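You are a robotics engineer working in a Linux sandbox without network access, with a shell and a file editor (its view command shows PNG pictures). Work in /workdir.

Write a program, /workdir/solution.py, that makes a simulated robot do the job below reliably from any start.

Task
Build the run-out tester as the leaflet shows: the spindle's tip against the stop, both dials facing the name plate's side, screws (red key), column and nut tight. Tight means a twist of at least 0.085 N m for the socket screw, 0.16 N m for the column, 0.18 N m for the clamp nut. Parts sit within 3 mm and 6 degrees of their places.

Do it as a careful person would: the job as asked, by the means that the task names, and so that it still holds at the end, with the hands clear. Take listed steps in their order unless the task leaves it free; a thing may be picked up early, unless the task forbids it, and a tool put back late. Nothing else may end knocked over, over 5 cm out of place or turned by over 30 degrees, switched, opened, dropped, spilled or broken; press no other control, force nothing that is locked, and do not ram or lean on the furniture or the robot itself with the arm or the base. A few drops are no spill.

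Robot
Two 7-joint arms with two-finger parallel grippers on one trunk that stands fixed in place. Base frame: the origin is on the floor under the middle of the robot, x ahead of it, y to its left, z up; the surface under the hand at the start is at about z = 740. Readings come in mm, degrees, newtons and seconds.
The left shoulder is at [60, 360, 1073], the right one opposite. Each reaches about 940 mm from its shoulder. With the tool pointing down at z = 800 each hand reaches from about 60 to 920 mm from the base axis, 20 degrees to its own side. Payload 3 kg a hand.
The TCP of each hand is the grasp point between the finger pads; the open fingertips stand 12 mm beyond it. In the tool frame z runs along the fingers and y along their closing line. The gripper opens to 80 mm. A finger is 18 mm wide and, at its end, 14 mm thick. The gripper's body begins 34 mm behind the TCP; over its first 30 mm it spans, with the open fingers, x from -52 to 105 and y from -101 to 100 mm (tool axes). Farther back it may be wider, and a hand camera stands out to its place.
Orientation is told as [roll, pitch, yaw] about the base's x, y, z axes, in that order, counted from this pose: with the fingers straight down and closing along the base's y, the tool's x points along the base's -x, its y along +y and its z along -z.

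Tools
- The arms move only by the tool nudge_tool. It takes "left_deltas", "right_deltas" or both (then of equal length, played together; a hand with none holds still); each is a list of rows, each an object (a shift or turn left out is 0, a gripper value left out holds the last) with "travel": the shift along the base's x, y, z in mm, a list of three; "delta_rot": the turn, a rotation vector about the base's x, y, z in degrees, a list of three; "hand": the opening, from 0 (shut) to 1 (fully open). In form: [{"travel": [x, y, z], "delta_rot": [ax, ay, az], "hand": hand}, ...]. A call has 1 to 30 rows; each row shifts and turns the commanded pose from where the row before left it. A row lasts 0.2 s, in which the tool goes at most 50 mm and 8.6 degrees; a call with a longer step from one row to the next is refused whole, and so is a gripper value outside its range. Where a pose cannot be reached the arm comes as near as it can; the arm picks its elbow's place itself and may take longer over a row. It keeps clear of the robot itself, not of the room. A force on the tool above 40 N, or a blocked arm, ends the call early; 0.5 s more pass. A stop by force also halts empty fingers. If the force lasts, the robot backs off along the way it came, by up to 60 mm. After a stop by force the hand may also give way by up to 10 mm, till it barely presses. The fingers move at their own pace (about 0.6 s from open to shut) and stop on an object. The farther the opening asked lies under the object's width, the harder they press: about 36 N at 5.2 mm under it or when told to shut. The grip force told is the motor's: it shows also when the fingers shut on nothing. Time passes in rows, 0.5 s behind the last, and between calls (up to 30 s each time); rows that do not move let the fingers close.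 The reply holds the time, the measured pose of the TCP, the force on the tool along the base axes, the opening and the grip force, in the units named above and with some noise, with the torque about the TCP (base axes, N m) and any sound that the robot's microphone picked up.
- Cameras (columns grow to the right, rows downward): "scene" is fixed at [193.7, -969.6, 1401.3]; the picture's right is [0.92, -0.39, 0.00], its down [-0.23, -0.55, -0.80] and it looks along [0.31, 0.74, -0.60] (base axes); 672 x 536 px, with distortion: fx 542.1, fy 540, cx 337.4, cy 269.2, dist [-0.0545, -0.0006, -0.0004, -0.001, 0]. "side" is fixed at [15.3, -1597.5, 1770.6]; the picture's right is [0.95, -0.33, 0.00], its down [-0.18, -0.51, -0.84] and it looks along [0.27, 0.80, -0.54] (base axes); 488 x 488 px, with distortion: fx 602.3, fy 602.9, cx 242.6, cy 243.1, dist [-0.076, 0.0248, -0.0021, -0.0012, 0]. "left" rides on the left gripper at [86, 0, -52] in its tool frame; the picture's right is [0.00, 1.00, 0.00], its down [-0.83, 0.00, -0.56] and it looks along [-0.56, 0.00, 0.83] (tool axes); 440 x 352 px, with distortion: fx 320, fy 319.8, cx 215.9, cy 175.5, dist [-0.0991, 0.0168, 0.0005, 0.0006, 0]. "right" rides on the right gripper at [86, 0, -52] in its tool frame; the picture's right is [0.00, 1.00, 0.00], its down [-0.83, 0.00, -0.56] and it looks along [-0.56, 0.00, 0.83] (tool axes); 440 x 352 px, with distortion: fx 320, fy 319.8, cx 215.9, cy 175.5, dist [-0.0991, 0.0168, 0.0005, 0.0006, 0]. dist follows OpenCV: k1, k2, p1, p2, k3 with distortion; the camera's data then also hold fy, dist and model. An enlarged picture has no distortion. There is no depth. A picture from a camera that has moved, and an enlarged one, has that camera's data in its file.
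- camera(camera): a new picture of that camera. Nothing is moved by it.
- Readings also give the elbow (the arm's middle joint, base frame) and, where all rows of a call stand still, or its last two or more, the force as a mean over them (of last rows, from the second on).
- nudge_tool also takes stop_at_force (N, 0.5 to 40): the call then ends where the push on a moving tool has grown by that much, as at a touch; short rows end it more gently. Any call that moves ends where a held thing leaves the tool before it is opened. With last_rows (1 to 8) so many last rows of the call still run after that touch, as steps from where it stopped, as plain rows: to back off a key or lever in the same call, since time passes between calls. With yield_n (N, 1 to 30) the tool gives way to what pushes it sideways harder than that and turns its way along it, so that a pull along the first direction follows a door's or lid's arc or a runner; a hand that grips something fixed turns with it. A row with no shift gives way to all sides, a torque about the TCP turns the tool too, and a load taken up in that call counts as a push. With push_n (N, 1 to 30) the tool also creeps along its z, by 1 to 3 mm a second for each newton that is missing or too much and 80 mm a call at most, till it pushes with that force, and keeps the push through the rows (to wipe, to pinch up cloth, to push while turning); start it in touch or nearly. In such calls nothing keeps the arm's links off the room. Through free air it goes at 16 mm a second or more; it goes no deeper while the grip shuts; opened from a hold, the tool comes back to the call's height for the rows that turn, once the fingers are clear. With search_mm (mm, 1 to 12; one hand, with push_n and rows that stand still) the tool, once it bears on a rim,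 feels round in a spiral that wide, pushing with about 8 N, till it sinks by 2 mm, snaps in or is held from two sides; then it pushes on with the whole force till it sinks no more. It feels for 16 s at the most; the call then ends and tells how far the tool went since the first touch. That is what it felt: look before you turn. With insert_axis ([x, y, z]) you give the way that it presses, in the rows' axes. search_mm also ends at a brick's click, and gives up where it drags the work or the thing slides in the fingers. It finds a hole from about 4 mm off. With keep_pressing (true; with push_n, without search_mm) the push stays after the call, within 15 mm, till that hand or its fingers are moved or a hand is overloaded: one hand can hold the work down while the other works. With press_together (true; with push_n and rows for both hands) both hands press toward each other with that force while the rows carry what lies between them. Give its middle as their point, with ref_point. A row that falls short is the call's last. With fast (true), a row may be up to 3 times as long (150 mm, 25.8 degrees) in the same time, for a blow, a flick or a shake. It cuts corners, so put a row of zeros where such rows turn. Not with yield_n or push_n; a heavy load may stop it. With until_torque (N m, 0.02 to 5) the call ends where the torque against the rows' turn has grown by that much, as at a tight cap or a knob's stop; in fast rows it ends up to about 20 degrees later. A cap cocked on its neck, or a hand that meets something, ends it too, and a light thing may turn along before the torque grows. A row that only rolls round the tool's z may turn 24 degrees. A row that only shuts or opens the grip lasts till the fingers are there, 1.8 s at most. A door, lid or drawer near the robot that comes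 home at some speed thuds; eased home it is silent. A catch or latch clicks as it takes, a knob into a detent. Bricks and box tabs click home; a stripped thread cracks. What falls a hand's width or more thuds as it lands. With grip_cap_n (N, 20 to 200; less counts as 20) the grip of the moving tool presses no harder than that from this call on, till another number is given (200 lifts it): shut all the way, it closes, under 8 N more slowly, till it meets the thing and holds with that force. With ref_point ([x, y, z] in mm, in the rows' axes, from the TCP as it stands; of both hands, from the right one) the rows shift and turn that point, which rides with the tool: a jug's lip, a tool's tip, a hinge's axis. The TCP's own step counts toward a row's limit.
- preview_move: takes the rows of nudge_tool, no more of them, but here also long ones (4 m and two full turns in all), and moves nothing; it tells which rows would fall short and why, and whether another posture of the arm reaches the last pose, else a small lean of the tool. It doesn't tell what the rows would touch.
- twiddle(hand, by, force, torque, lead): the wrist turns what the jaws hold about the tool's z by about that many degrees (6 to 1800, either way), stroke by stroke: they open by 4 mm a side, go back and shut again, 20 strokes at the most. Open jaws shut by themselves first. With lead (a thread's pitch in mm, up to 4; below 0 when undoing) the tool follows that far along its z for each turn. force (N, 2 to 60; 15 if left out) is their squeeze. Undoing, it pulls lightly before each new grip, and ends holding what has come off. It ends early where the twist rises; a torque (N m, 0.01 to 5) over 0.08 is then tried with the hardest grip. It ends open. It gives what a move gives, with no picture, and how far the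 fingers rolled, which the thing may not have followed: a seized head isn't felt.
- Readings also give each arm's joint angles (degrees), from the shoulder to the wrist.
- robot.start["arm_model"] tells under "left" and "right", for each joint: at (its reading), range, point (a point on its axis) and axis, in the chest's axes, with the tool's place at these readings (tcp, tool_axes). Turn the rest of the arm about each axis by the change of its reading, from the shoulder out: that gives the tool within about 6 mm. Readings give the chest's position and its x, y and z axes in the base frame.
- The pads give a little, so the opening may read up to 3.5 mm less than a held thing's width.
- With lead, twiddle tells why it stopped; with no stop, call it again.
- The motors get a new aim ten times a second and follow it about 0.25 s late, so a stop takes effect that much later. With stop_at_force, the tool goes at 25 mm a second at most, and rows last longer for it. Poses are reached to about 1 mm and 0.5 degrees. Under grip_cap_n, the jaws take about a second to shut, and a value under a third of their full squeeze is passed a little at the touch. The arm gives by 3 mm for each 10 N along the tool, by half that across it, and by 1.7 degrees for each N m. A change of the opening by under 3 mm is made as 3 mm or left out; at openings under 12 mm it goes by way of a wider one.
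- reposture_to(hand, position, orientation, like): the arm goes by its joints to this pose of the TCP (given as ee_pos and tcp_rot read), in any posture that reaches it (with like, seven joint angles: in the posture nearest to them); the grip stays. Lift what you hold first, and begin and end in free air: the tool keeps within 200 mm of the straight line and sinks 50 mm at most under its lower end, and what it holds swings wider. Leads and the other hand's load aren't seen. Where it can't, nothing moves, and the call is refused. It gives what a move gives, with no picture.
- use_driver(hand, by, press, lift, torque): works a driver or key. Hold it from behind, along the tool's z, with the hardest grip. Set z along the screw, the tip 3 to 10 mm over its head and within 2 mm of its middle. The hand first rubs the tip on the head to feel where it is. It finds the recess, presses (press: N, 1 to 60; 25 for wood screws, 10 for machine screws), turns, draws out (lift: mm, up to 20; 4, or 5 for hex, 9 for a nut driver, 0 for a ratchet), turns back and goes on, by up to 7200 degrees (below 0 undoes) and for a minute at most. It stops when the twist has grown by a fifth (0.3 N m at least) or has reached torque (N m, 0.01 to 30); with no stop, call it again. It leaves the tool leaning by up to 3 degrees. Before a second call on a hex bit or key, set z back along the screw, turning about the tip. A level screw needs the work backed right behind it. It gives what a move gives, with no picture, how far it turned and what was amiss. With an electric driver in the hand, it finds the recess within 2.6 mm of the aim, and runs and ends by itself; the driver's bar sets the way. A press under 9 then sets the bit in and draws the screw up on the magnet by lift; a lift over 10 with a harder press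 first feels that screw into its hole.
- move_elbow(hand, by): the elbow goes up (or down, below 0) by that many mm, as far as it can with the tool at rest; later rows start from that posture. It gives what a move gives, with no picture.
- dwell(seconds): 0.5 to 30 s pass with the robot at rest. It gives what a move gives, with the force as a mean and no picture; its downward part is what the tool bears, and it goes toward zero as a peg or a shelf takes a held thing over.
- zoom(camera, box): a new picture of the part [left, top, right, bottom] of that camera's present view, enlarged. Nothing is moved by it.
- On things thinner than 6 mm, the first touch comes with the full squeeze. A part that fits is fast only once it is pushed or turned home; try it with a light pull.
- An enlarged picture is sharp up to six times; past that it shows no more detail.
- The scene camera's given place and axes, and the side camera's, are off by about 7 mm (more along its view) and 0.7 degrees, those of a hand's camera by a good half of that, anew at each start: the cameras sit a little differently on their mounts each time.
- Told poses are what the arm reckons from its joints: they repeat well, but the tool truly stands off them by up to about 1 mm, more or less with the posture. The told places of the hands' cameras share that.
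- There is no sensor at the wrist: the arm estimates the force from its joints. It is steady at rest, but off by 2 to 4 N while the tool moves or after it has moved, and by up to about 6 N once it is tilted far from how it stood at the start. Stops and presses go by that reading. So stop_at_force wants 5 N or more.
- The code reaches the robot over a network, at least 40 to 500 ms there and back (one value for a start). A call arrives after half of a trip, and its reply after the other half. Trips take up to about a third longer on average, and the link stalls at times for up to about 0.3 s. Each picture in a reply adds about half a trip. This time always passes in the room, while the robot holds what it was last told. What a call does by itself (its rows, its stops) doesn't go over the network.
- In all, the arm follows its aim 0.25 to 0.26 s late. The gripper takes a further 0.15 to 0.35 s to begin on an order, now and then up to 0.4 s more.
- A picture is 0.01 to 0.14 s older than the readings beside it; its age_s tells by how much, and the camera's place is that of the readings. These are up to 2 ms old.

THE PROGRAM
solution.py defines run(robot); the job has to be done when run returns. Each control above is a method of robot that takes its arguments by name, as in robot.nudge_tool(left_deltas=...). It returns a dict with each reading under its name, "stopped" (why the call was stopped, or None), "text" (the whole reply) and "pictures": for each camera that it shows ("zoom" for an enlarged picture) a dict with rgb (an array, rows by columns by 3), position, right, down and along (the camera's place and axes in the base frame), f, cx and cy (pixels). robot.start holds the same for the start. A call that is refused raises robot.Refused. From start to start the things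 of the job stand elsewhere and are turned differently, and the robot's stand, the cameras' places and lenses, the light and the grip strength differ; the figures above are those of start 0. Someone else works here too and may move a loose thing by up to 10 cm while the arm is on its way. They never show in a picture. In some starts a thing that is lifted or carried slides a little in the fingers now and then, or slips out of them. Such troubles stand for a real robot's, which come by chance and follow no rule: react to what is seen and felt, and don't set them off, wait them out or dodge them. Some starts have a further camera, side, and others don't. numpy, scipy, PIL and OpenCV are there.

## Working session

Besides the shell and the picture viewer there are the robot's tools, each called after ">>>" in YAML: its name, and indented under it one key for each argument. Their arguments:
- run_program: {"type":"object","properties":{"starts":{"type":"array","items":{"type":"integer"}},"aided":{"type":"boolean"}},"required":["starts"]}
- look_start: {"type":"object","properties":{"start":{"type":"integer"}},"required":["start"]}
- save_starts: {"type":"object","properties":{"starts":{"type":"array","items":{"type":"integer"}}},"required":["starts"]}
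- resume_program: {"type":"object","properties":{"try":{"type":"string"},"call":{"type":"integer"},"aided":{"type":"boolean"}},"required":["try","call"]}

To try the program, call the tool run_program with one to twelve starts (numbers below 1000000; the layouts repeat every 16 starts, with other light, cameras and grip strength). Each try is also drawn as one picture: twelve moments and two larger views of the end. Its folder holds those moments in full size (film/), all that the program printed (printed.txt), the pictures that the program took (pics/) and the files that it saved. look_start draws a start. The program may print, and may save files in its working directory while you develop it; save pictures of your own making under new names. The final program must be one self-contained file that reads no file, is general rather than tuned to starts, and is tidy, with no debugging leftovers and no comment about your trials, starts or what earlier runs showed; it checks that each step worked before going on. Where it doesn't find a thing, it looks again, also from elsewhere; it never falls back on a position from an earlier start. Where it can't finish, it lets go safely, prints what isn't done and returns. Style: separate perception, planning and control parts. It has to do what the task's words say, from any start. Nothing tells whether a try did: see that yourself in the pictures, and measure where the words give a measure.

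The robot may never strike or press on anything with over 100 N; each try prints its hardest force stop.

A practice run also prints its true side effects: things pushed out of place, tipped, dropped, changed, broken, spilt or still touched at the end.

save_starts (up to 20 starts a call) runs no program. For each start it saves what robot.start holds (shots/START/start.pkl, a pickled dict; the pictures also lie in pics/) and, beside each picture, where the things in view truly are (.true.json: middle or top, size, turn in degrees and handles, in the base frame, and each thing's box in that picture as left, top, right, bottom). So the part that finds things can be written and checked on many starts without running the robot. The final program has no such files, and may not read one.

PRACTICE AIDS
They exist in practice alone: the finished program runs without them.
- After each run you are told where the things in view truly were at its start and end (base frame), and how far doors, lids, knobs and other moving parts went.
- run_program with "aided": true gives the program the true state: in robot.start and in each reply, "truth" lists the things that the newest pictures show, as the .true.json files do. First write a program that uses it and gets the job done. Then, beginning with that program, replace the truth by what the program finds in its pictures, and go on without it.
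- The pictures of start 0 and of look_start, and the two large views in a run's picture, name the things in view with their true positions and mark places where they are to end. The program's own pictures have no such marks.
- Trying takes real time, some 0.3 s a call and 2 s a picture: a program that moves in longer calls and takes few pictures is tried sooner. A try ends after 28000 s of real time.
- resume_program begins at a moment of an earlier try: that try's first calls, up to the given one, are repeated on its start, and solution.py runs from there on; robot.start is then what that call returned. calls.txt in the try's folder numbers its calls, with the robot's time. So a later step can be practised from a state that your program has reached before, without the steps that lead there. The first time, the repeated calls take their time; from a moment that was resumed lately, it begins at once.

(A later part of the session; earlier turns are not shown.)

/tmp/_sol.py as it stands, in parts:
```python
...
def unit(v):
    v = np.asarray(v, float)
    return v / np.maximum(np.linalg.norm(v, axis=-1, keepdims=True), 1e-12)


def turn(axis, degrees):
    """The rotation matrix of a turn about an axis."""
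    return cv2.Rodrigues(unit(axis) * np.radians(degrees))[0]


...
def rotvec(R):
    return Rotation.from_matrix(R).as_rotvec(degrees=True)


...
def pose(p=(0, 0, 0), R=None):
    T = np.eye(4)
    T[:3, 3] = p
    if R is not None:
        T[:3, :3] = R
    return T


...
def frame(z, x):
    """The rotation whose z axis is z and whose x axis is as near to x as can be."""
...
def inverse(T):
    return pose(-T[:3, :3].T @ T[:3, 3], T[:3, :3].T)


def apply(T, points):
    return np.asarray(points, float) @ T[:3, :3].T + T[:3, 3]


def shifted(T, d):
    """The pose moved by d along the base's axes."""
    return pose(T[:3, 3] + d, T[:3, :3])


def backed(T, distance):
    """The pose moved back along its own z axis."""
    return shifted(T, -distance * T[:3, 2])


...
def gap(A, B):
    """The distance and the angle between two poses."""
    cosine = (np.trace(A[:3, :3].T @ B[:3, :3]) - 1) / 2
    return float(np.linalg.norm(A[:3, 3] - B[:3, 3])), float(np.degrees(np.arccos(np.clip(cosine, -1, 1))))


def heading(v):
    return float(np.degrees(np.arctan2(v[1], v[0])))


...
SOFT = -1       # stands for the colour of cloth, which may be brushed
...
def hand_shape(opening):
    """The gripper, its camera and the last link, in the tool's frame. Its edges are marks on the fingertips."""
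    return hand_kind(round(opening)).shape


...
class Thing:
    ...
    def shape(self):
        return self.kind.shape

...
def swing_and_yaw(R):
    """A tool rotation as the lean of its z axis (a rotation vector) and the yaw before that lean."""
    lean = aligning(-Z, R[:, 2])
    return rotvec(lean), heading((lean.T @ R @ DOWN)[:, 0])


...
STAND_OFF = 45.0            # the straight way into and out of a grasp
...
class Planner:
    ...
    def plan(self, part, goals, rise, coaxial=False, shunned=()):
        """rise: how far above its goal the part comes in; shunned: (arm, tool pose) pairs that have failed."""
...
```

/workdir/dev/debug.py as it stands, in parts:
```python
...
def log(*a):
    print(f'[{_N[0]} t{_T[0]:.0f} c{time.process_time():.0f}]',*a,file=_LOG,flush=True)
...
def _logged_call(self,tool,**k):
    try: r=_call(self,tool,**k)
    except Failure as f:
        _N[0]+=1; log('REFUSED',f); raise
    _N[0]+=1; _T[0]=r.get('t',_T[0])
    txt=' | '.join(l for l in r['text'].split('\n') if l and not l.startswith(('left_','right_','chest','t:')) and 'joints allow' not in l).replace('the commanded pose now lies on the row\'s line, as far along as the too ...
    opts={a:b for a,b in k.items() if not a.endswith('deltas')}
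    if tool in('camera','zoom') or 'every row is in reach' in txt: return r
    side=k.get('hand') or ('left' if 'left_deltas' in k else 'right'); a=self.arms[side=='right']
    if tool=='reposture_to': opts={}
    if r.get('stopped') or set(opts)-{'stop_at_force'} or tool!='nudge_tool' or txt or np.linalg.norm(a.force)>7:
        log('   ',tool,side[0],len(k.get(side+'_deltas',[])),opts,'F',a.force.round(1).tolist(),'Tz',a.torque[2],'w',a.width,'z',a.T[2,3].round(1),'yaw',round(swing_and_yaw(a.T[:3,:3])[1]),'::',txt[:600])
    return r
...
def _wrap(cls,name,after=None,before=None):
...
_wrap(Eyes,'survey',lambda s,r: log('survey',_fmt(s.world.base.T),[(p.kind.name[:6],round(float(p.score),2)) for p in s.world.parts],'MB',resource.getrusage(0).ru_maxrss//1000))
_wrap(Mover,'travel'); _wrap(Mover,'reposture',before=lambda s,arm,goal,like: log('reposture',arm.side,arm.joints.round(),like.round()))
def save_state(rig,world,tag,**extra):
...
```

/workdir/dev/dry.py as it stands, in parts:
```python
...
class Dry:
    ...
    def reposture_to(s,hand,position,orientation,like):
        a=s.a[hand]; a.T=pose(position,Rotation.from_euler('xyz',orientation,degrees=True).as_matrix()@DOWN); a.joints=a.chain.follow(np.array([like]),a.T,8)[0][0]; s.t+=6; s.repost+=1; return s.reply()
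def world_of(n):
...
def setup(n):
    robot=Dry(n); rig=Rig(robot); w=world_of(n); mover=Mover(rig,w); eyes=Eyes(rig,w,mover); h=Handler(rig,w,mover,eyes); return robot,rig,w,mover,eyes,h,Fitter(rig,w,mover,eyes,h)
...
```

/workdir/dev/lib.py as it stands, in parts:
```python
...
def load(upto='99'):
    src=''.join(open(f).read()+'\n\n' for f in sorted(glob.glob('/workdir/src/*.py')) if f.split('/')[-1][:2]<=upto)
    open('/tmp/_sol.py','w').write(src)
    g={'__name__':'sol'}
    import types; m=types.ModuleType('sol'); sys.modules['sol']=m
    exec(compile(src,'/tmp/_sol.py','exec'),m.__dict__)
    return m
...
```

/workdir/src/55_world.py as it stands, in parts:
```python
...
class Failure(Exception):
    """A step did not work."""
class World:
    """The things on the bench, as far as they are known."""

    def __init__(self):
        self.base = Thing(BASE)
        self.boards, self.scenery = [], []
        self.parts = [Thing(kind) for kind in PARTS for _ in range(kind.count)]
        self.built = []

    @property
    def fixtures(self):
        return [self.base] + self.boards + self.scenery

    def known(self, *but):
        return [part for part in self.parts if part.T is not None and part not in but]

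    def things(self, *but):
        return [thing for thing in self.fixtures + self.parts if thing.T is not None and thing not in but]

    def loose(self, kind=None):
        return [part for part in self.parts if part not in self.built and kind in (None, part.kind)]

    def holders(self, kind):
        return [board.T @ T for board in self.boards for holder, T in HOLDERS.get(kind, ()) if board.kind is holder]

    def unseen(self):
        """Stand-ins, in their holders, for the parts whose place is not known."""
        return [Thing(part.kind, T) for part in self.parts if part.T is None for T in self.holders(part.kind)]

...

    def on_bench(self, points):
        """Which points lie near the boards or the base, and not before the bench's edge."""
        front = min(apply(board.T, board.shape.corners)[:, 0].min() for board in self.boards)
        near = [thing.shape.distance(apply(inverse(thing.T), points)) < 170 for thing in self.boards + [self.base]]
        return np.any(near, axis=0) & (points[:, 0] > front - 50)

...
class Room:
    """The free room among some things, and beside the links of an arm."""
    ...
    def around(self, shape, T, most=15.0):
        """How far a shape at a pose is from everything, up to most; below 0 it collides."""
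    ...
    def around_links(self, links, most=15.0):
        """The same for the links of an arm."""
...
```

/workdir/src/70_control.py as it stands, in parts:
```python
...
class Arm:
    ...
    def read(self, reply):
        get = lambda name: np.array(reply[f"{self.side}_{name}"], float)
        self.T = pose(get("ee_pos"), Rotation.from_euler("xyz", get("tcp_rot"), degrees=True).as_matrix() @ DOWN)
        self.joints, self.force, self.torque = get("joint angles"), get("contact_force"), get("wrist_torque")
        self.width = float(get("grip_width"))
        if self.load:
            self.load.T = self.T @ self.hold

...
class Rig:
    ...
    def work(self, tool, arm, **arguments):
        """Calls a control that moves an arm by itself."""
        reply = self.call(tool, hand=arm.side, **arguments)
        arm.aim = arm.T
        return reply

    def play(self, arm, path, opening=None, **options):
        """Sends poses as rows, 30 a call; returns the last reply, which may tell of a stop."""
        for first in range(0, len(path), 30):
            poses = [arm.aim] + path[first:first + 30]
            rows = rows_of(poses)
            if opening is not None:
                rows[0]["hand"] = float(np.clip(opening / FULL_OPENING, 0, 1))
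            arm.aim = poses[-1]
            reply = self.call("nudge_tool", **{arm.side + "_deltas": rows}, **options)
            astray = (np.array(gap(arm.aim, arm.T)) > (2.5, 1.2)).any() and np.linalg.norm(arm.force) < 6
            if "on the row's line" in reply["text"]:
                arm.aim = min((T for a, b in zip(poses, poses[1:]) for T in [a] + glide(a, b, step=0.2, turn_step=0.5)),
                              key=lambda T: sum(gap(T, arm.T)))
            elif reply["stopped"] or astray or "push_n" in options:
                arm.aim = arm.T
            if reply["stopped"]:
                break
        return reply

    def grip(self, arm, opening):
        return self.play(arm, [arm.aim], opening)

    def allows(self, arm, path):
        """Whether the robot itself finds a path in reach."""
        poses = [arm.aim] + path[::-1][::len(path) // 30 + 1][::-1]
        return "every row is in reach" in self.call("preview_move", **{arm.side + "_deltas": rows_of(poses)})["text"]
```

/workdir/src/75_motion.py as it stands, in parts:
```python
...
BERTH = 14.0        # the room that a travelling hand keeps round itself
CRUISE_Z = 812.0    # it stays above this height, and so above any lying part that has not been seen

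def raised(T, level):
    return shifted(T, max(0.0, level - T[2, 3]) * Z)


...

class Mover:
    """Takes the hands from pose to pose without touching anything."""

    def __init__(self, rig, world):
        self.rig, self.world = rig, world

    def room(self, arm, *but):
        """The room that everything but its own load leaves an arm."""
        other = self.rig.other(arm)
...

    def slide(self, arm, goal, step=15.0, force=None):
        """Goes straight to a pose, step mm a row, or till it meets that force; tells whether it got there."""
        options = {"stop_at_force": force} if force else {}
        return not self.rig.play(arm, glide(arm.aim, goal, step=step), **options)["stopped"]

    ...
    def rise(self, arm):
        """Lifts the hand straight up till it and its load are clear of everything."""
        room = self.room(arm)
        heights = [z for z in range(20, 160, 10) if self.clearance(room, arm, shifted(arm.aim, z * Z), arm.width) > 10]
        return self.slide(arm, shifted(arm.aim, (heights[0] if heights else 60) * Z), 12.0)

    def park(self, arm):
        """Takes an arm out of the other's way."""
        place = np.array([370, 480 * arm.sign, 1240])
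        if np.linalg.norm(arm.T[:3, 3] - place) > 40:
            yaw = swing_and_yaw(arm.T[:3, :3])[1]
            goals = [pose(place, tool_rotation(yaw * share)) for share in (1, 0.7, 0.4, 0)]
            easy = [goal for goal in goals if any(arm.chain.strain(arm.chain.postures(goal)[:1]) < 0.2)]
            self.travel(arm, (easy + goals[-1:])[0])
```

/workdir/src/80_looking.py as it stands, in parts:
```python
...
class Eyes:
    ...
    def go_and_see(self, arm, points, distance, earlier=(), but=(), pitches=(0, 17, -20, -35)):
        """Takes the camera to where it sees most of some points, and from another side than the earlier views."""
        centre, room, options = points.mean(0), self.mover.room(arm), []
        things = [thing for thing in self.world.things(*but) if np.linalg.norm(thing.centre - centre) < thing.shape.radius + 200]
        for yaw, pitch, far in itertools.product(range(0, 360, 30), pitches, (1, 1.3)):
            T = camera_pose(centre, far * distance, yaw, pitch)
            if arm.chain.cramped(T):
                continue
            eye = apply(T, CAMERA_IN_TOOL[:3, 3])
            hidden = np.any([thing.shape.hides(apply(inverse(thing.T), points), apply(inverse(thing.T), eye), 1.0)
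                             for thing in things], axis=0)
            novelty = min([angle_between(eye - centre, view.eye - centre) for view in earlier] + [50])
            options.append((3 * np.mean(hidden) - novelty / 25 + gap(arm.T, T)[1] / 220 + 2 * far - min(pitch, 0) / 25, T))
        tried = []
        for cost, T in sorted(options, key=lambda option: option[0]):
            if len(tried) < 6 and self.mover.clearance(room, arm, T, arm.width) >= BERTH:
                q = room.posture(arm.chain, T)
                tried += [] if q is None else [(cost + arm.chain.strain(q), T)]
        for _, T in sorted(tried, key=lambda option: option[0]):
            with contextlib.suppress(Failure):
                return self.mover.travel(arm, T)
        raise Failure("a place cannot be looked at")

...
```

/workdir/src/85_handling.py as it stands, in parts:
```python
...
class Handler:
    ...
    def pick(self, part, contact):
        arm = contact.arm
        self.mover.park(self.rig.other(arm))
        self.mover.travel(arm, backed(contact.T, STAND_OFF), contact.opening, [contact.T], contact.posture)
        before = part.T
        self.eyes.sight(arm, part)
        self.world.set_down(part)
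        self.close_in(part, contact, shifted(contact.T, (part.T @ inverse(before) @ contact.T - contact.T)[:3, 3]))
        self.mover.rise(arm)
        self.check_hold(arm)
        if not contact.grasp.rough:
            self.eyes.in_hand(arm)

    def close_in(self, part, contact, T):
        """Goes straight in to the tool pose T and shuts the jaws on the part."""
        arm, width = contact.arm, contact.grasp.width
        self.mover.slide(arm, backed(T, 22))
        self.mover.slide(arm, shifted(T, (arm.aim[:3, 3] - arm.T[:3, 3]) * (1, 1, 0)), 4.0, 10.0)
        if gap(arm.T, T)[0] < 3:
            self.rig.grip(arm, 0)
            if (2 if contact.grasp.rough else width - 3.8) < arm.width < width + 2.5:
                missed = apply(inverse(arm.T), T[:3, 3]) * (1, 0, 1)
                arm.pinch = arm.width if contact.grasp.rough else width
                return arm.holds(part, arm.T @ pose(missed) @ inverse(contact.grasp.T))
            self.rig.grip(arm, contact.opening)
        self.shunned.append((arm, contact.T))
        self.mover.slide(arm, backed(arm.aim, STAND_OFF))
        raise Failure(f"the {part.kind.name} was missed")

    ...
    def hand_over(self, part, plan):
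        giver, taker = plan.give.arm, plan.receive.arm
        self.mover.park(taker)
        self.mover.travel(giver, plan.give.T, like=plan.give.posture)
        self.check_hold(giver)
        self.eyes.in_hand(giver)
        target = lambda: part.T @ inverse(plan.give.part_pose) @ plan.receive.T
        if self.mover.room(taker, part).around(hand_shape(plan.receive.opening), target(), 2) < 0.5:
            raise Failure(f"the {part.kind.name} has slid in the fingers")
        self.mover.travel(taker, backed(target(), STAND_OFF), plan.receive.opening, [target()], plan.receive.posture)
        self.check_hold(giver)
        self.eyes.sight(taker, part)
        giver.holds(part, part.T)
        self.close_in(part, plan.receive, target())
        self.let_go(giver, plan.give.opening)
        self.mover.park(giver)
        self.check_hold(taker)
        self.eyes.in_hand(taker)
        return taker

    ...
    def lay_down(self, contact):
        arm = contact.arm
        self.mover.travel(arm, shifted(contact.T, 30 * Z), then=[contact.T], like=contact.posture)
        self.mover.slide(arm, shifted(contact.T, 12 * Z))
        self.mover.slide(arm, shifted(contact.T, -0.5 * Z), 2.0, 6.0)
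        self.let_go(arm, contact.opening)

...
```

View /workdir/runs/016_start0/film.png

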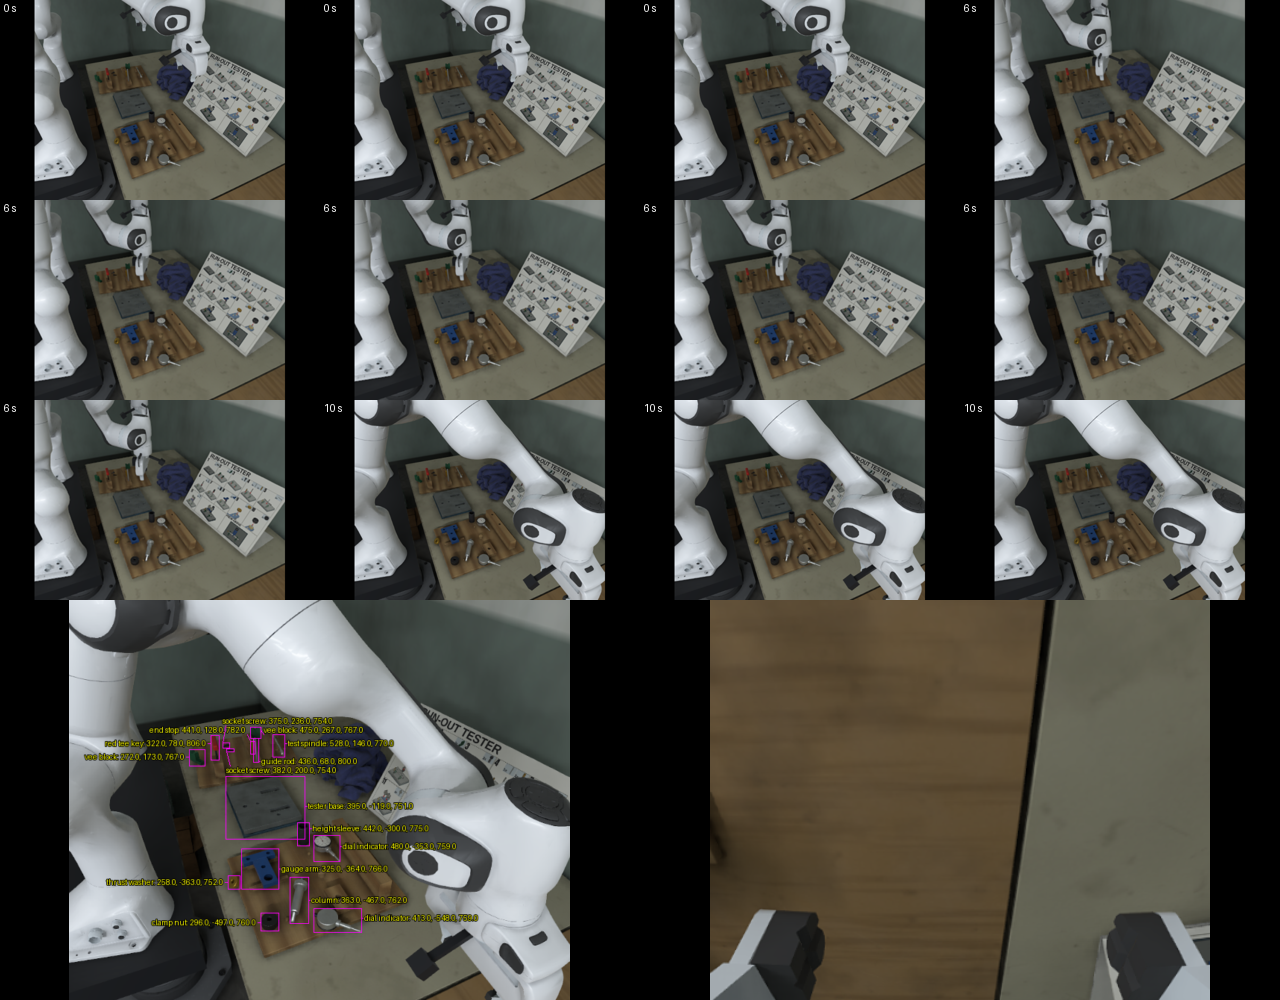

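>>> run_program:
  starts: [0]

```text
start 0: the program ran to its end; ended at 12 s after 5 calls; force stops 1, the hardest at 51 N; side effects: none; picture: runs/017_start0/film.png
truly, at the start (base frame, mm): tester base middle [395.0, -119.0, 751.0], turned 90.0 degrees; vee block middle [475.0, 267.0, 767.0], turned -101.0 degrees; vee block middle [272.0, 173.0, 767.0], turned 28.0 degrees; end stop middle [441.0, 128.0, 782.0], turned -95.0 degrees; guide rod middle [436.0, 68.0, 800.0], turned -95.0 degrees; test spindle middle [528.0, 146.0, 770.0], turned 172.0 degrees; height sleeve middle [442.0, -300.0, 775.0], turned 127.0 degrees; gauge arm middle [325.0, -364.0, 766.0], turned -179.0 degrees; thrust washer middle [258.0, -363.0, 752.0], turned 160.0 degrees; dial indicator middle [480.0, -353.0, 759.0], turned 11.0 degrees; dial indicator middle [413.0, -548.0, 759.0], turned -137.0 degrees; socket screw middle [375.0, 236.0, 754.0], turned 131.0 degrees; socket screw middle [382.0, 200.0, 754.0], turned 50.0 degrees; column middle [363.0, -467.0, 762.0], turned 143.0 degrees; clamp nut middle [296.0, -497.0, 760.0], turned 92.0 degrees; run-out tester leaflet middle [775.0, -421.0, 873.0], turned -81.0 degrees
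truly, at the end (base frame, mm): tester base middle [395.0, -119.0, 751.0], turned 90.0 degrees; vee block middle [475.0, 267.0, 767.0], turned -101.0 degrees; vee block middle [272.0, 173.0, 767.0], turned 28.0 degrees; end stop middle [441.0, 128.0, 782.0], turned -95.0 degrees; guide rod middle [436.0, 68.0, 800.0], turned -95.0 degrees; test spindle middle [528.0, 146.0, 770.0], turned 172.0 degrees; height sleeve middle [442.0, -300.0, 775.0], turned 127.0 degrees; gauge arm middle [325.0, -364.0, 766.0], turned -179.0 degrees; thrust washer middle [258.0, -363.0, 752.0], turned 160.0 degrees; dial indicator middle [480.0, -353.0, 759.0], turned 11.0 degrees; dial indicator middle [413.0, -548.0, 759.0], turned -137.0 degrees; socket screw middle [375.0, 236.0, 754.0], turned 131.0 degrees; socket screw middle [382.0, 200.0, 754.0], turned 50.0 degrees; column middle [363.0, -467.0, 762.0], turned 143.0 degrees; clamp nut middle [296.0, -497.0, 760.0], turned 92.0 degrees; run-out tester leaflet middle [796.0, -408.0, 873.0], turned -78.0 degrees
t 0.0..1.6 dq [-18.0, 8.0, -17.0, 14.0, 1.0, -21.0, 24.0] err [6.0, 0.0, -6.0, -0.0, 1.0, 0.0, -1.0] [0.5 0.4] None 
   path [[556.0, -383.0, 1029.0], [548.0, -433.0, 1006.0], [533.0, -481.0, 983.0], [513.0, -526.0, 961.0], [486.0, -568.0, 940.0], [455.0, -606.0, 920.0], [420.0, -640.0, 900.0]] []
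t 1.6..5.7 dq [42.0, 5.0, 28.0, -7.0, -4.0, 2.0, -138.0] err [-3.0, 0.0, 3.0, 0.0, -1.0, -0.0, 0.0] [0.2 0.2] None 
   path [[420.0, -639.0, 900.0], [474.0, -565.0, 900.0], [513.0, -480.0, 900.0], [534.0, -386.0, 900.0], [536.0, -290.0, 900.0], [518.0, -193.0, 900.0], [480.0, -100.0, 900.0]] []
t 5.7..6.9 dq [1.0, 1.0, -0.0, -1.0, -0.0, 0.0, 11.0] err [-1.0, -0.0, 1.0, 0.0, -0.0, -0.0, 0.0] [0.5 0.1] None 
   path [[480.0, -100.0, 900.0], [480.0, -98.0, 900.0], [480.0, -97.0, 900.0], [480.0, -95.0, 900.0], [480.0, -93.0, 900.0], [480.0, -92.0, 900.0], [480.0, -90.0, 900.0]] []
t 6.9..10.0 dq [-52.0, 32.0, -29.0, -50.0, 17.0, 20.0, 52.0] err [-1.0, -0.0, 1.0, 0.0, -0.0, -0.0, 0.0] [0.9 0.2] None 
   path [[480.0, -90.0, 900.0], [568.0, -182.0, 901.0], [633.0, -301.0, 899.0], [666.0, -439.0, 898.0], [665.0, -585.0, 896.0], [628.0, -729.0, 897.0], [560.0, -860.0, 900.0]] []
t 10.0..11.8 dq [23.0, 2.0, 9.0, -5.0, -8.0, 1.0, 35.0] err [-24.0, -2.0, -10.0, 5.0, 8.0, -2.0, -37.0] [407.7   0.5] stopped (right hand): the force on the tool passed its limit at 51 N (the readings are from after the stop); the commanded pose is now the measured one 
   path [[560.0, -858.0, 899.0], [648.0, -760.0, 897.0], [715.0, -647.0, 895.0], [762.0, -523.0, 895.0], [785.0, -393.0, 895.0], [784.0, -260.0, 897.0], [760.0, -130.0, 900.0]] ['stops so far: 1, the hardest at 51 N', 'stopped (right hand): the force on the tool passed its limit at 51 N (the readings are from after the stop); the commanded pose is now the measured one']
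```

```bash
cd /workdir
cat > src/50_kinematics.py <<'E'
# ======================================================================================
# Planning: what the arms can reach
# ======================================================================================

DOWN = np.diag([-1.0, 1.0, -1.0])       # the tool with its fingers straight down, at yaw 0
LINK_RADIUS = 72.0
FOLDED = 230.0      # the wrist's distance from the shoulder when the elbow is all but shut


def tool_rotation(yaw, pitch=0.0):
    """Fingers down, turned by yaw; a pitch above 0 raises the camera's side."""
    return turn(Z, yaw) @ turn(Y, pitch) @ DOWN


def glide(A, B, step=48.0, turn_step=8.3):
    """Evenly spaced poses on the straight way from A (left out) to B."""
    travel, rotation = B[:3, 3] - A[:3, 3], rotvec(B[:3, :3] @ A[:3, :3].T)
    angle = np.linalg.norm(rotation)
    count = int(np.ceil(max(1e-6, np.linalg.norm(travel) / step, angle / turn_step)))
    return [pose(A[:3, 3] + s * travel, turn(rotation, s * angle) @ A[:3, :3]) for s in np.arange(1, count + 1) / count]


class Chain:
    """The joints of one arm. forward and follow work on many postures at once."""

    SEEDS = np.array([(0, 10, 0, 130, 0, 40, roll) for roll in (-170, -45, 80)], float)

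    def __init__(self, model, chest):
        self.rest = np.array(model["at"], float)
        self.low, self.high = np.array(model["range"], float).T
        self.points = apply(chest, model["point"])
        self.axes = unit(model["axis"]) @ chest[:3, :3].T
        u, _, vt = np.linalg.svd(np.array(model["tool_axes"], float).T)
        self.tool = chest @ pose(model["tcp"], u @ vt)
        self.shoulder, self.wrist = self.points[1], apply(inverse(self.tool), self.points[5])
        self.solved = {}

    def forward(self, q):
        """The tool poses, and the points and axes of the joints."""
        R, p = np.tile(np.eye(3), (len(q), 1, 1)), np.zeros((len(q), 3))
        points, axes = [], []
        for j, angle in enumerate(np.radians(q - self.rest).T):
            points.append(R @ self.points[j] + p)
            axes.append(R @ self.axes[j])
            x, y, z = self.axes[j]
            K = np.array([[0, -z, y], [z, 0, -x], [-y, x, 0]])
            R = R @ (np.eye(3) + np.sin(angle)[:, None, None] * K + (1 - np.cos(angle))[:, None, None] * (K @ K))
            p = points[-1] - R @ self.points[j]
        T = np.tile(np.eye(4), (len(q), 1, 1))
        T[:, :3, :3], T[:, :3, 3] = R, p
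        return T @ self.tool, np.stack(points, 1), np.stack(axes, 1)

    def follow(self, q, target, iterations=4, ease=0.0):
        """Small joint steps toward a pose: the new joints, and what is left over in mm.

        With ease, the steps also lead away from the joints' ends and keep the elbow up."""
        for left in range(iterations, -1, -1):
            T, points, axes = self.forward(q)
            turn_left = Rotation.from_matrix(target[:3, :3] @ T[:, :3, :3].transpose(0, 2, 1)).as_rotvec()
            error = np.hstack([(target[:3, 3] - T[:, :3, 3]) / 300, turn_left])
            if not left or (np.abs(error).max() < 3e-4 and not ease):
                return q, 300 * np.linalg.norm(error, axis=1)
            J = np.concatenate([np.cross(axes, T[:, None, :3, 3] - points) / 300, axes], axis=2)
            free = J * np.clip(np.minimum(q - self.low, self.high - q) / 5, 0.05, 1)[:, :, None]
            wish = ease * np.radians(np.clip(q, self.low + 25, self.high - 25) - q - q * (0, 0, 0.5, 0, 0.2, 0, 0))
            error -= np.einsum("nj,nji->ni", wish, J)
            step = free @ np.linalg.solve(J.transpose(0, 2, 1) @ free + 1e-3 * np.eye(6), error[:, :, None])
            step = np.degrees(step[:, :, 0] + wish)
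            step /= np.maximum(np.abs(step).max(axis=1, keepdims=True) / 30, 1)
            q = np.clip(q + step, self.low, self.high)

    def trace(self, q, path):
        """The posture in which a path from q on ends; None if the arm would fall short."""
        for T in path:
            (q,), (left_over,) = self.follow(q[None], T)
            if left_over > 1.5:
                return None
        return q

    def margin(self, q):
        return np.minimum(q - self.low, self.high - q)

    def strain(self, q):
        """How awkward postures are; 0 is easy."""
        return (np.maximum(25 - self.margin(q).min(axis=-1), 0) / 14) ** 2 + (q[..., 2] / 70) ** 2 \
            + (q[..., 4] / 110) ** 2 + np.maximum(70 - q[..., 3], 0) / 20

    def cramped(self, T):
        """Whether the elbow would have to shut too far at a pose, or on the way up from it."""
        flange = apply(T, self.wrist[2] * Z)
        away = flange + np.hypot(*self.wrist[:2]) * frame(T[:3, 2], self.shoulder - flange)[:, 0] - self.shoulder
        return np.linalg.norm([*away[:2], max(away[2], 0)]) < FOLDED

    def postures(self, T):
        """The postures that reach a pose, or one much like it; the easiest first."""
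        if self.cramped(T):
            return self.SEEDS[:0]
        key = (*np.rint(T[:3, 3] / 20), *np.rint(T[:3, 1:3].ravel() * 12))
        if key not in self.solved:
            q, left_over = self.follow(self.follow(self.SEEDS, T, 11, ease=1.0)[0], T)
            q = q[(left_over < 1.5) & (self.margin(q) > (10, 8, 10, 3, 10, 8, 10)).all(axis=1)]
            self.solved[key] = q[np.argsort(self.strain(q))]
        return self.solved[key]

    def links(self, q):
        """The middles of balls that fill the arm from the elbow to the wrist."""
        (T,), (points,), _ = self.forward(np.array([q]))
        return np.vstack([np.linspace(points[3], points[5], 5), backed(T, 200)[:3, 3]])
E
python - <<'E'
import sys; sys.path.insert(0,'dev'); from edit import sub
s=open('src/75_motion.py').read()
a=s.index('def raised'); b=s.index('    def slide')
s=s[:a]+'''LEVELS = (0, 830, 865, 900, 935, 970, 1020, 1070)      # the heights at which it may swing across


class Mover:
    """Takes the hands from pose to pose without touching anything."""

    def __init__(self, rig, world):
        self.rig, self.world = rig, world

    def room(self, arm, *but):
        """The room that everything but its own load leaves an arm."""
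        other = self.rig.other(arm)
        things = [thing for thing in self.world.things(arm.load, *but) if thing.kind.colour != SOFT]
        return Room(things + self.world.unseen() + [other.hand], other.chain.links(other.joints))

    @staticmethod
    def clearance(room, arm, T):
        free = room.around(hand_shape(arm.width), T, BERTH)
        return min(free, room.around(arm.load.shape, T @ arm.hold, BERTH)) if arm.load else free

    def routes(self, arm, room, goal, like):
        """Clear routes, the lowest first: the pose to rise to, and the postures and poses of the swing from there."""
        chain = arm.chain
        ends = [(T, min(self.clearance(room, arm, T) - 1, 3.0)) for T in (arm.aim, goal)]
        corners = np.vstack([hand_shape(arm.width).corners] + ([apply(arm.hold, arm.load.shape.corners)] if arm.load else []))

        def clear(T):
            away = [np.linalg.norm(T[:2, 3] - end[:2, 3]) + gap(T, end)[1] for end, _ in ends]
            needed = min([BERTH] + [free + 0.25 * distance for distance, (_, free) in zip(away, ends)])
            return (min(away) < 40 or apply(T, corners)[:, 2].min() > CRUISE_Z) and self.clearance(room, arm, T) >= needed

        def way_up(T, q, free, level):
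            """The pose and the posture at a level over an end. A load is lifted away from the bench's edge."""
            ways = [Z + 0.7 * X] if arm.load and T is arm.aim and self.world.near_edge(T[:3, 3]) else []
            for way in ways + [Z] + [-T[:3, 2]] * int(T[2, 2] < -0.4):
                path = glide(T, shifted(T, way * max(level - T[2, 3], 0) / way[2]), 16)
                top = chain.trace(q, [T] + path[::-3][::-1])
                if top is not None and all(self.clearance(room, arm, P) >= free for P in path):
                    return path[-1], top
            return None

        for level in LEVELS:
            if level and level < min(arm.aim[2, 3], goal[2, 3]) + 10:
                continue
            tops = [way_up(T, q, free, level) for (T, free), q in zip(ends, (arm.joints, like))]
            if all(tops):
                (start, first), (end, last) = tops
                postures = np.linspace(first, last, 2 + int(np.max(np.abs(last - first) / (1.5, 1.5, 2, 2, 5, 5, 7))))
                poses = chain.forward(postures)[0]
                if all(map(clear, poses)) and all(room.around_links(chain.links(q)) > 0 for q in postures[::-4]):
                    yield start, postures, [*poses[:-1], end]

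    def travel(self, arm, goal, like=None, then=None):
        """Goes to a pose, in a posture much like the one given; makes sure that the pose then is in reach from there."""
        room = self.room(arm)
        like = room.posture(arm.chain, goal) if like is None else like
        if like is None:
            raise Failure("a pose is out of reach")
        route = next(self.routes(arm, room, goal, like), None)
        if route is None:
            raise Failure("no clear way was found")
        start, postures, poses = route
        self.go_straight(arm, start)
        for stop in swing_stops(poses):
            self.rig.swing(arm, poses[stop], postures[stop])
        self.go_straight(arm, goal)
        if then is not None and not self.rig.allows(arm, glide(arm.aim, then)):
            raise Failure("the last stretch is out of reach")

    def go_straight(self, arm, goal):
        if max(gap(arm.aim, goal)) > 0.5 and not (self.slide(arm, goal, 40.0) and gap(arm.T, goal)[0] < 6):
            raise Failure(f"the {arm.side} arm did not arrive")

'''+s[b:]
a=s.index('    def park')
s=s[:a]+'''    def park(self, arm):
        """Takes an arm up and out of the other's way."""
        posture = np.array([-20, -45, 0, 130, 0, 95, np.clip(arm.joints[6], -135, 45)])
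        if np.abs(arm.joints - posture)[:6].max() > 15:
            self.travel(arm, arm.chain.forward(posture[None])[0][0], posture)
'''
s=s.replace("self.clearance(room, arm, shifted(arm.aim, z * Z), arm.width)","self.clearance(room, arm, shifted(arm.aim, z * Z))").replace("seen\n\n\nLEVELS","seen\nLEVELS")
s=s.replace('''class Mover:''','''def swing_stops(poses):
    """The numbers of the poses that a swing is sent to: the robot takes it in one go only if it is fairly straight."""
    points = np.array(poses)[:, :3, 3]
    stray = np.linalg.norm(points - np.linspace(points[0], points[-1], len(points)), axis=1).max()
    sink = points[[0, -1], 2].min() - points[:, 2].min()
    return [-1] if stray < 170 and sink < 35 else [len(poses) // 2, -1]


class Mover:''')
open('src/75_motion.py','w').write(s)
sub('src/70_control.py',('''    def play(self''','''    def swing(self, arm, T, posture):
        """Turns the joints evenly to a pose, and to the posture there that is nearest to the one given."""
        angles = Rotation.from_matrix(T[:3, :3] @ DOWN).as_euler("xyz", degrees=True)
        reply = self.work("reposture_to", arm, position=T[:3, 3].tolist(), orientation=angles.tolist(), like=posture.tolist())
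        if reply["stopped"] or gap(arm.T, T)[0] > 6:
            raise Failure(f"the {arm.side} arm did not arrive ({reply['stopped']})")
        arm.aim = T

    def play(self'''))
sub('src/55_world.py',('''    def on_bench(self, points):
        """Which points lie near the boards or the base, and not before the bench's edge."""
        front = min(apply(board.T, board.shape.corners)[:, 0].min() for board in self.boards)
''','''    @property
    def front(self):
        """The x at which the boards begin, a little way in from the bench's edge."""
        return min(apply(board.T, board.shape.corners)[:, 0].min() for board in self.boards)

    def near_edge(self, point):
        return point[0] < self.front + 70

    def on_bench(self, points):
        """Which points lie near the boards or the base, and not before the bench's edge."""
'''),("> front - 50)","> self.front - 60)"))
sub('src/80_looking.py',("self.mover.clearance(room, arm, T, arm.width)","self.mover.clearance(room, arm, T)"))
sub('src/85_handling.py',
("""        self.mover.travel(arm, backed(contact.T, STAND_OFF), contact.opening, [contact.T], contact.posture)
""","""        self.rig.grip(arm, contact.opening)
        self.mover.travel(arm, backed(contact.T, STAND_OFF), contact.posture, contact.T)
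"""),
("like=plan.give.posture","plan.give.posture"),
("""        self.mover.travel(taker, backed(target(), STAND_OFF), plan.receive.opening, [target()], plan.receive.posture)
""","""        self.mover.travel(taker, backed(target(), STAND_OFF), plan.receive.posture, target())
"""),
("""        self.mover.park(taker)
""","""        self.mover.park(taker)
        self.rig.grip(taker, plan.receive.opening)
"""),
("shifted(contact.T, 30 * Z), then=[contact.T], like=contact.posture)","shifted(contact.T, 30 * Z), contact.posture, contact.T)"))
sub('src/88_fitting.py',("then=[contact.T], like=contact.posture)","contact.posture, contact.T)"))
sub('dev/debug.py',("round(swing_and_yaw(a.T[:3,:3])[1])","round(heading(-a.T[:3,0]))"),("; _wrap(Mover,'reposture',before=lambda s,arm,goal,like: log('reposture',arm.side,arm.joints.round(),like.round()))",""),
("or tool!='nudge_tool' or","or tool not in('nudge_tool','reposture_to') or"))
sub('dev/dry.py',("a.joints=a.chain.follow(np.array([like]),a.T,8)[0][0]; s.t+=6;","q=a.chain.follow(np.array([like]),a.T,8)[0][0]; s.t+=.9+max(np.abs(q-a.joints).max()/40,np.linalg.norm(p0-position)/300); a.joints=q;"),("a=s.a[hand]; a.T=","a=s.a[hand]; p0=a.T[:3,3]; a.T="))
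E
grep -n "swing_and_yaw\|long_way\|pivot" src/*.py; python - <<'E'
import sys; sys.path.insert(0,'dev'); from dry import *
robot,rig,w,*_=setup(0)
for a in rig.arms:
    print(a.chain.forward(np.array([[-20,-45,0,130,0,95,0.]]))[0][0][:3].round(1).tolist())
    t=time.time()
    for p,yaw,pitch in (((450,0,800),0,0),((450,0,800),90,30),((450,0,800),180,30),((400,-300,800),-90,45),((400,300,800),-120,0),((400,300,800),140,0),((300,300,770),0,-30),((300,-300,770),0,-30)):
        q=a.chain.postures(pose(p,tool_rotation(yaw,pitch))); print(a.side,p,yaw,pitch,q.round().astype(int).tolist()[:2],a.chain.strain(q).round(2))
    print((time.time()-t)/8)
E
```

```text
src/35_fit.py:60:    def pull(self, T, pivot):
src/35_fit.py:61:        """The stiffness, and the pull back to the belief, for a pose that turns about its own point pivot."""
src/35_fit.py:62:        held = pivot if self.held is None else apply(inverse(self.T), self.held)
src/35_fit.py:66:        lever[:3, 3:] = np.cross(T[:3, :3] @ (held - pivot), np.eye(3))
[[-0.9, -0.3, -0.0, 340.5], [-0.3, 0.9, 0.0, 462.1], [0.0, 0.0, -1.0, 1263.4]]
left (450, 0, 800) 0 0 [[41, 25, 1, 130, -1, 24, 44], [46, 25, -3, 130, 3, 24, 41]] [0. 0. 0.]
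left (450, 0, 800) 90 30 [[29, 26, 15, 131, 80, 16, 55], [26, 26, 18, 132, 78, 15, 55]] [0.57 0.57]
left (450, 0, 800) 180 30 [[48, 25, -7, 131, -87, 16, -54], [72, 29, -32, 132, -78, 7, -57]] [0.64 0.7 ]
left (400, -300, 800) -90 45 [] []
left (400, 300, 800) -120 0 [[10, 7, 0, 165, 0, 8, -110], [8, 7, 1, 165, -1, 8, -109]] [1.26 1.26]
left (400, 300, 800) 140 0 [[-11, 8, 17, 164, -16, 8, -199]] [1.27]
left (300, 300, 770) 0 -30 [] []
left (300, -300, 770) 0 -30 [[93, 53, -22, 93, -22, 33, 98], [91, 52, -20, 93, -26, 34, 101]] [0.24 0.36 0.58]
0.0037860870361328125
[[-0.9, 0.3, 0.0, 340.5], [0.3, 0.9, -0.0, -461.9], [-0.0, -0.0, -1.0, 1263.5]]
right (450, 0, 800) 0 0 [[41, 25, 1, 130, -1, 24, 44], [46, 25, -3, 130, 3, 24, 41]] [0. 0. 0.]
right (450, 0, 800) 90 30 [[51, 34, -3, 112, -21, 59, -27], [51, 34, -3, 112, -21, 59, -27]] [0.04 0.04 0.04]
right (450, 0, 800) 180 30 [[48, 25, -7, 131, -87, 17, -54], [72, 29, -32, 132, -78, 6, -57]] [0.64 0.71]
right (400, -300, 800) -90 45 [[-9, 13, 4, 155, 73, 47, 17], [-9, 13, 4, 155, 73, 47, 17]] [0.6 0.6]
right (400, 300, 800) -120 0 [[61, 55, 3, 75, -3, 50, -176]] [0.]
right (400, 300, 800) 140 0 [[62, 55, 1, 75, -1, 50, -77], [61, 55, 3, 75, -3, 50, -76]] [0. 0.]
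right (300, 300, 770) 0 -30 [[93, 53, -22, 93, -22, 33, 98], [91, 52, -20, 93, -26, 34, 101]] [0.25 0.36 0.58]
right (300, -300, 770) 0 -30 [] []
0.004776090383529663
```

```bash
cd /workdir && wc -l src/* dev/*.py && ls runs | tail -5
```

```text
    11 src/00_head.py
   295 src/10_geometry.py
   158 src/20_models.py
   219 src/30_view.py
   116 src/35_fit.py
   358 src/40_search.py
   108 src/50_kinematics.py
   143 src/55_world.py
   313 src/60_grasps.py
   109 src/70_control.py
   109 src/75_motion.py
   299 src/80_looking.py
   143 src/85_handling.py
    77 src/88_fitting.py
     6 dev/build.py
    36 dev/collect.py
    17 dev/dbg.py
    78 dev/debug.py
    82 dev/dry.py
     6 dev/edit.py
    37 dev/lib.py
   124 dev/measure.py
    32 dev/mini.py
    17 dev/mont.py
    32 dev/rv.py
    13 dev/show.py
    19 dev/t_conf.py
    39 dev/t_fix.py
    25 dev/t_plan.py
    23 dev/why.py
    36 dev/whynot.py
    38 dev/x_exp.py
    25 dev/x_ins.py
    26 dev/x_near.py
     9 dev/x_pop.py
     9 dev/x_rep.py
    10 dev/x_survey.py
    17 dev/x_vee.py
  3214 total
013_start7
014_start7
015_start7
016_start0
017_start0
```

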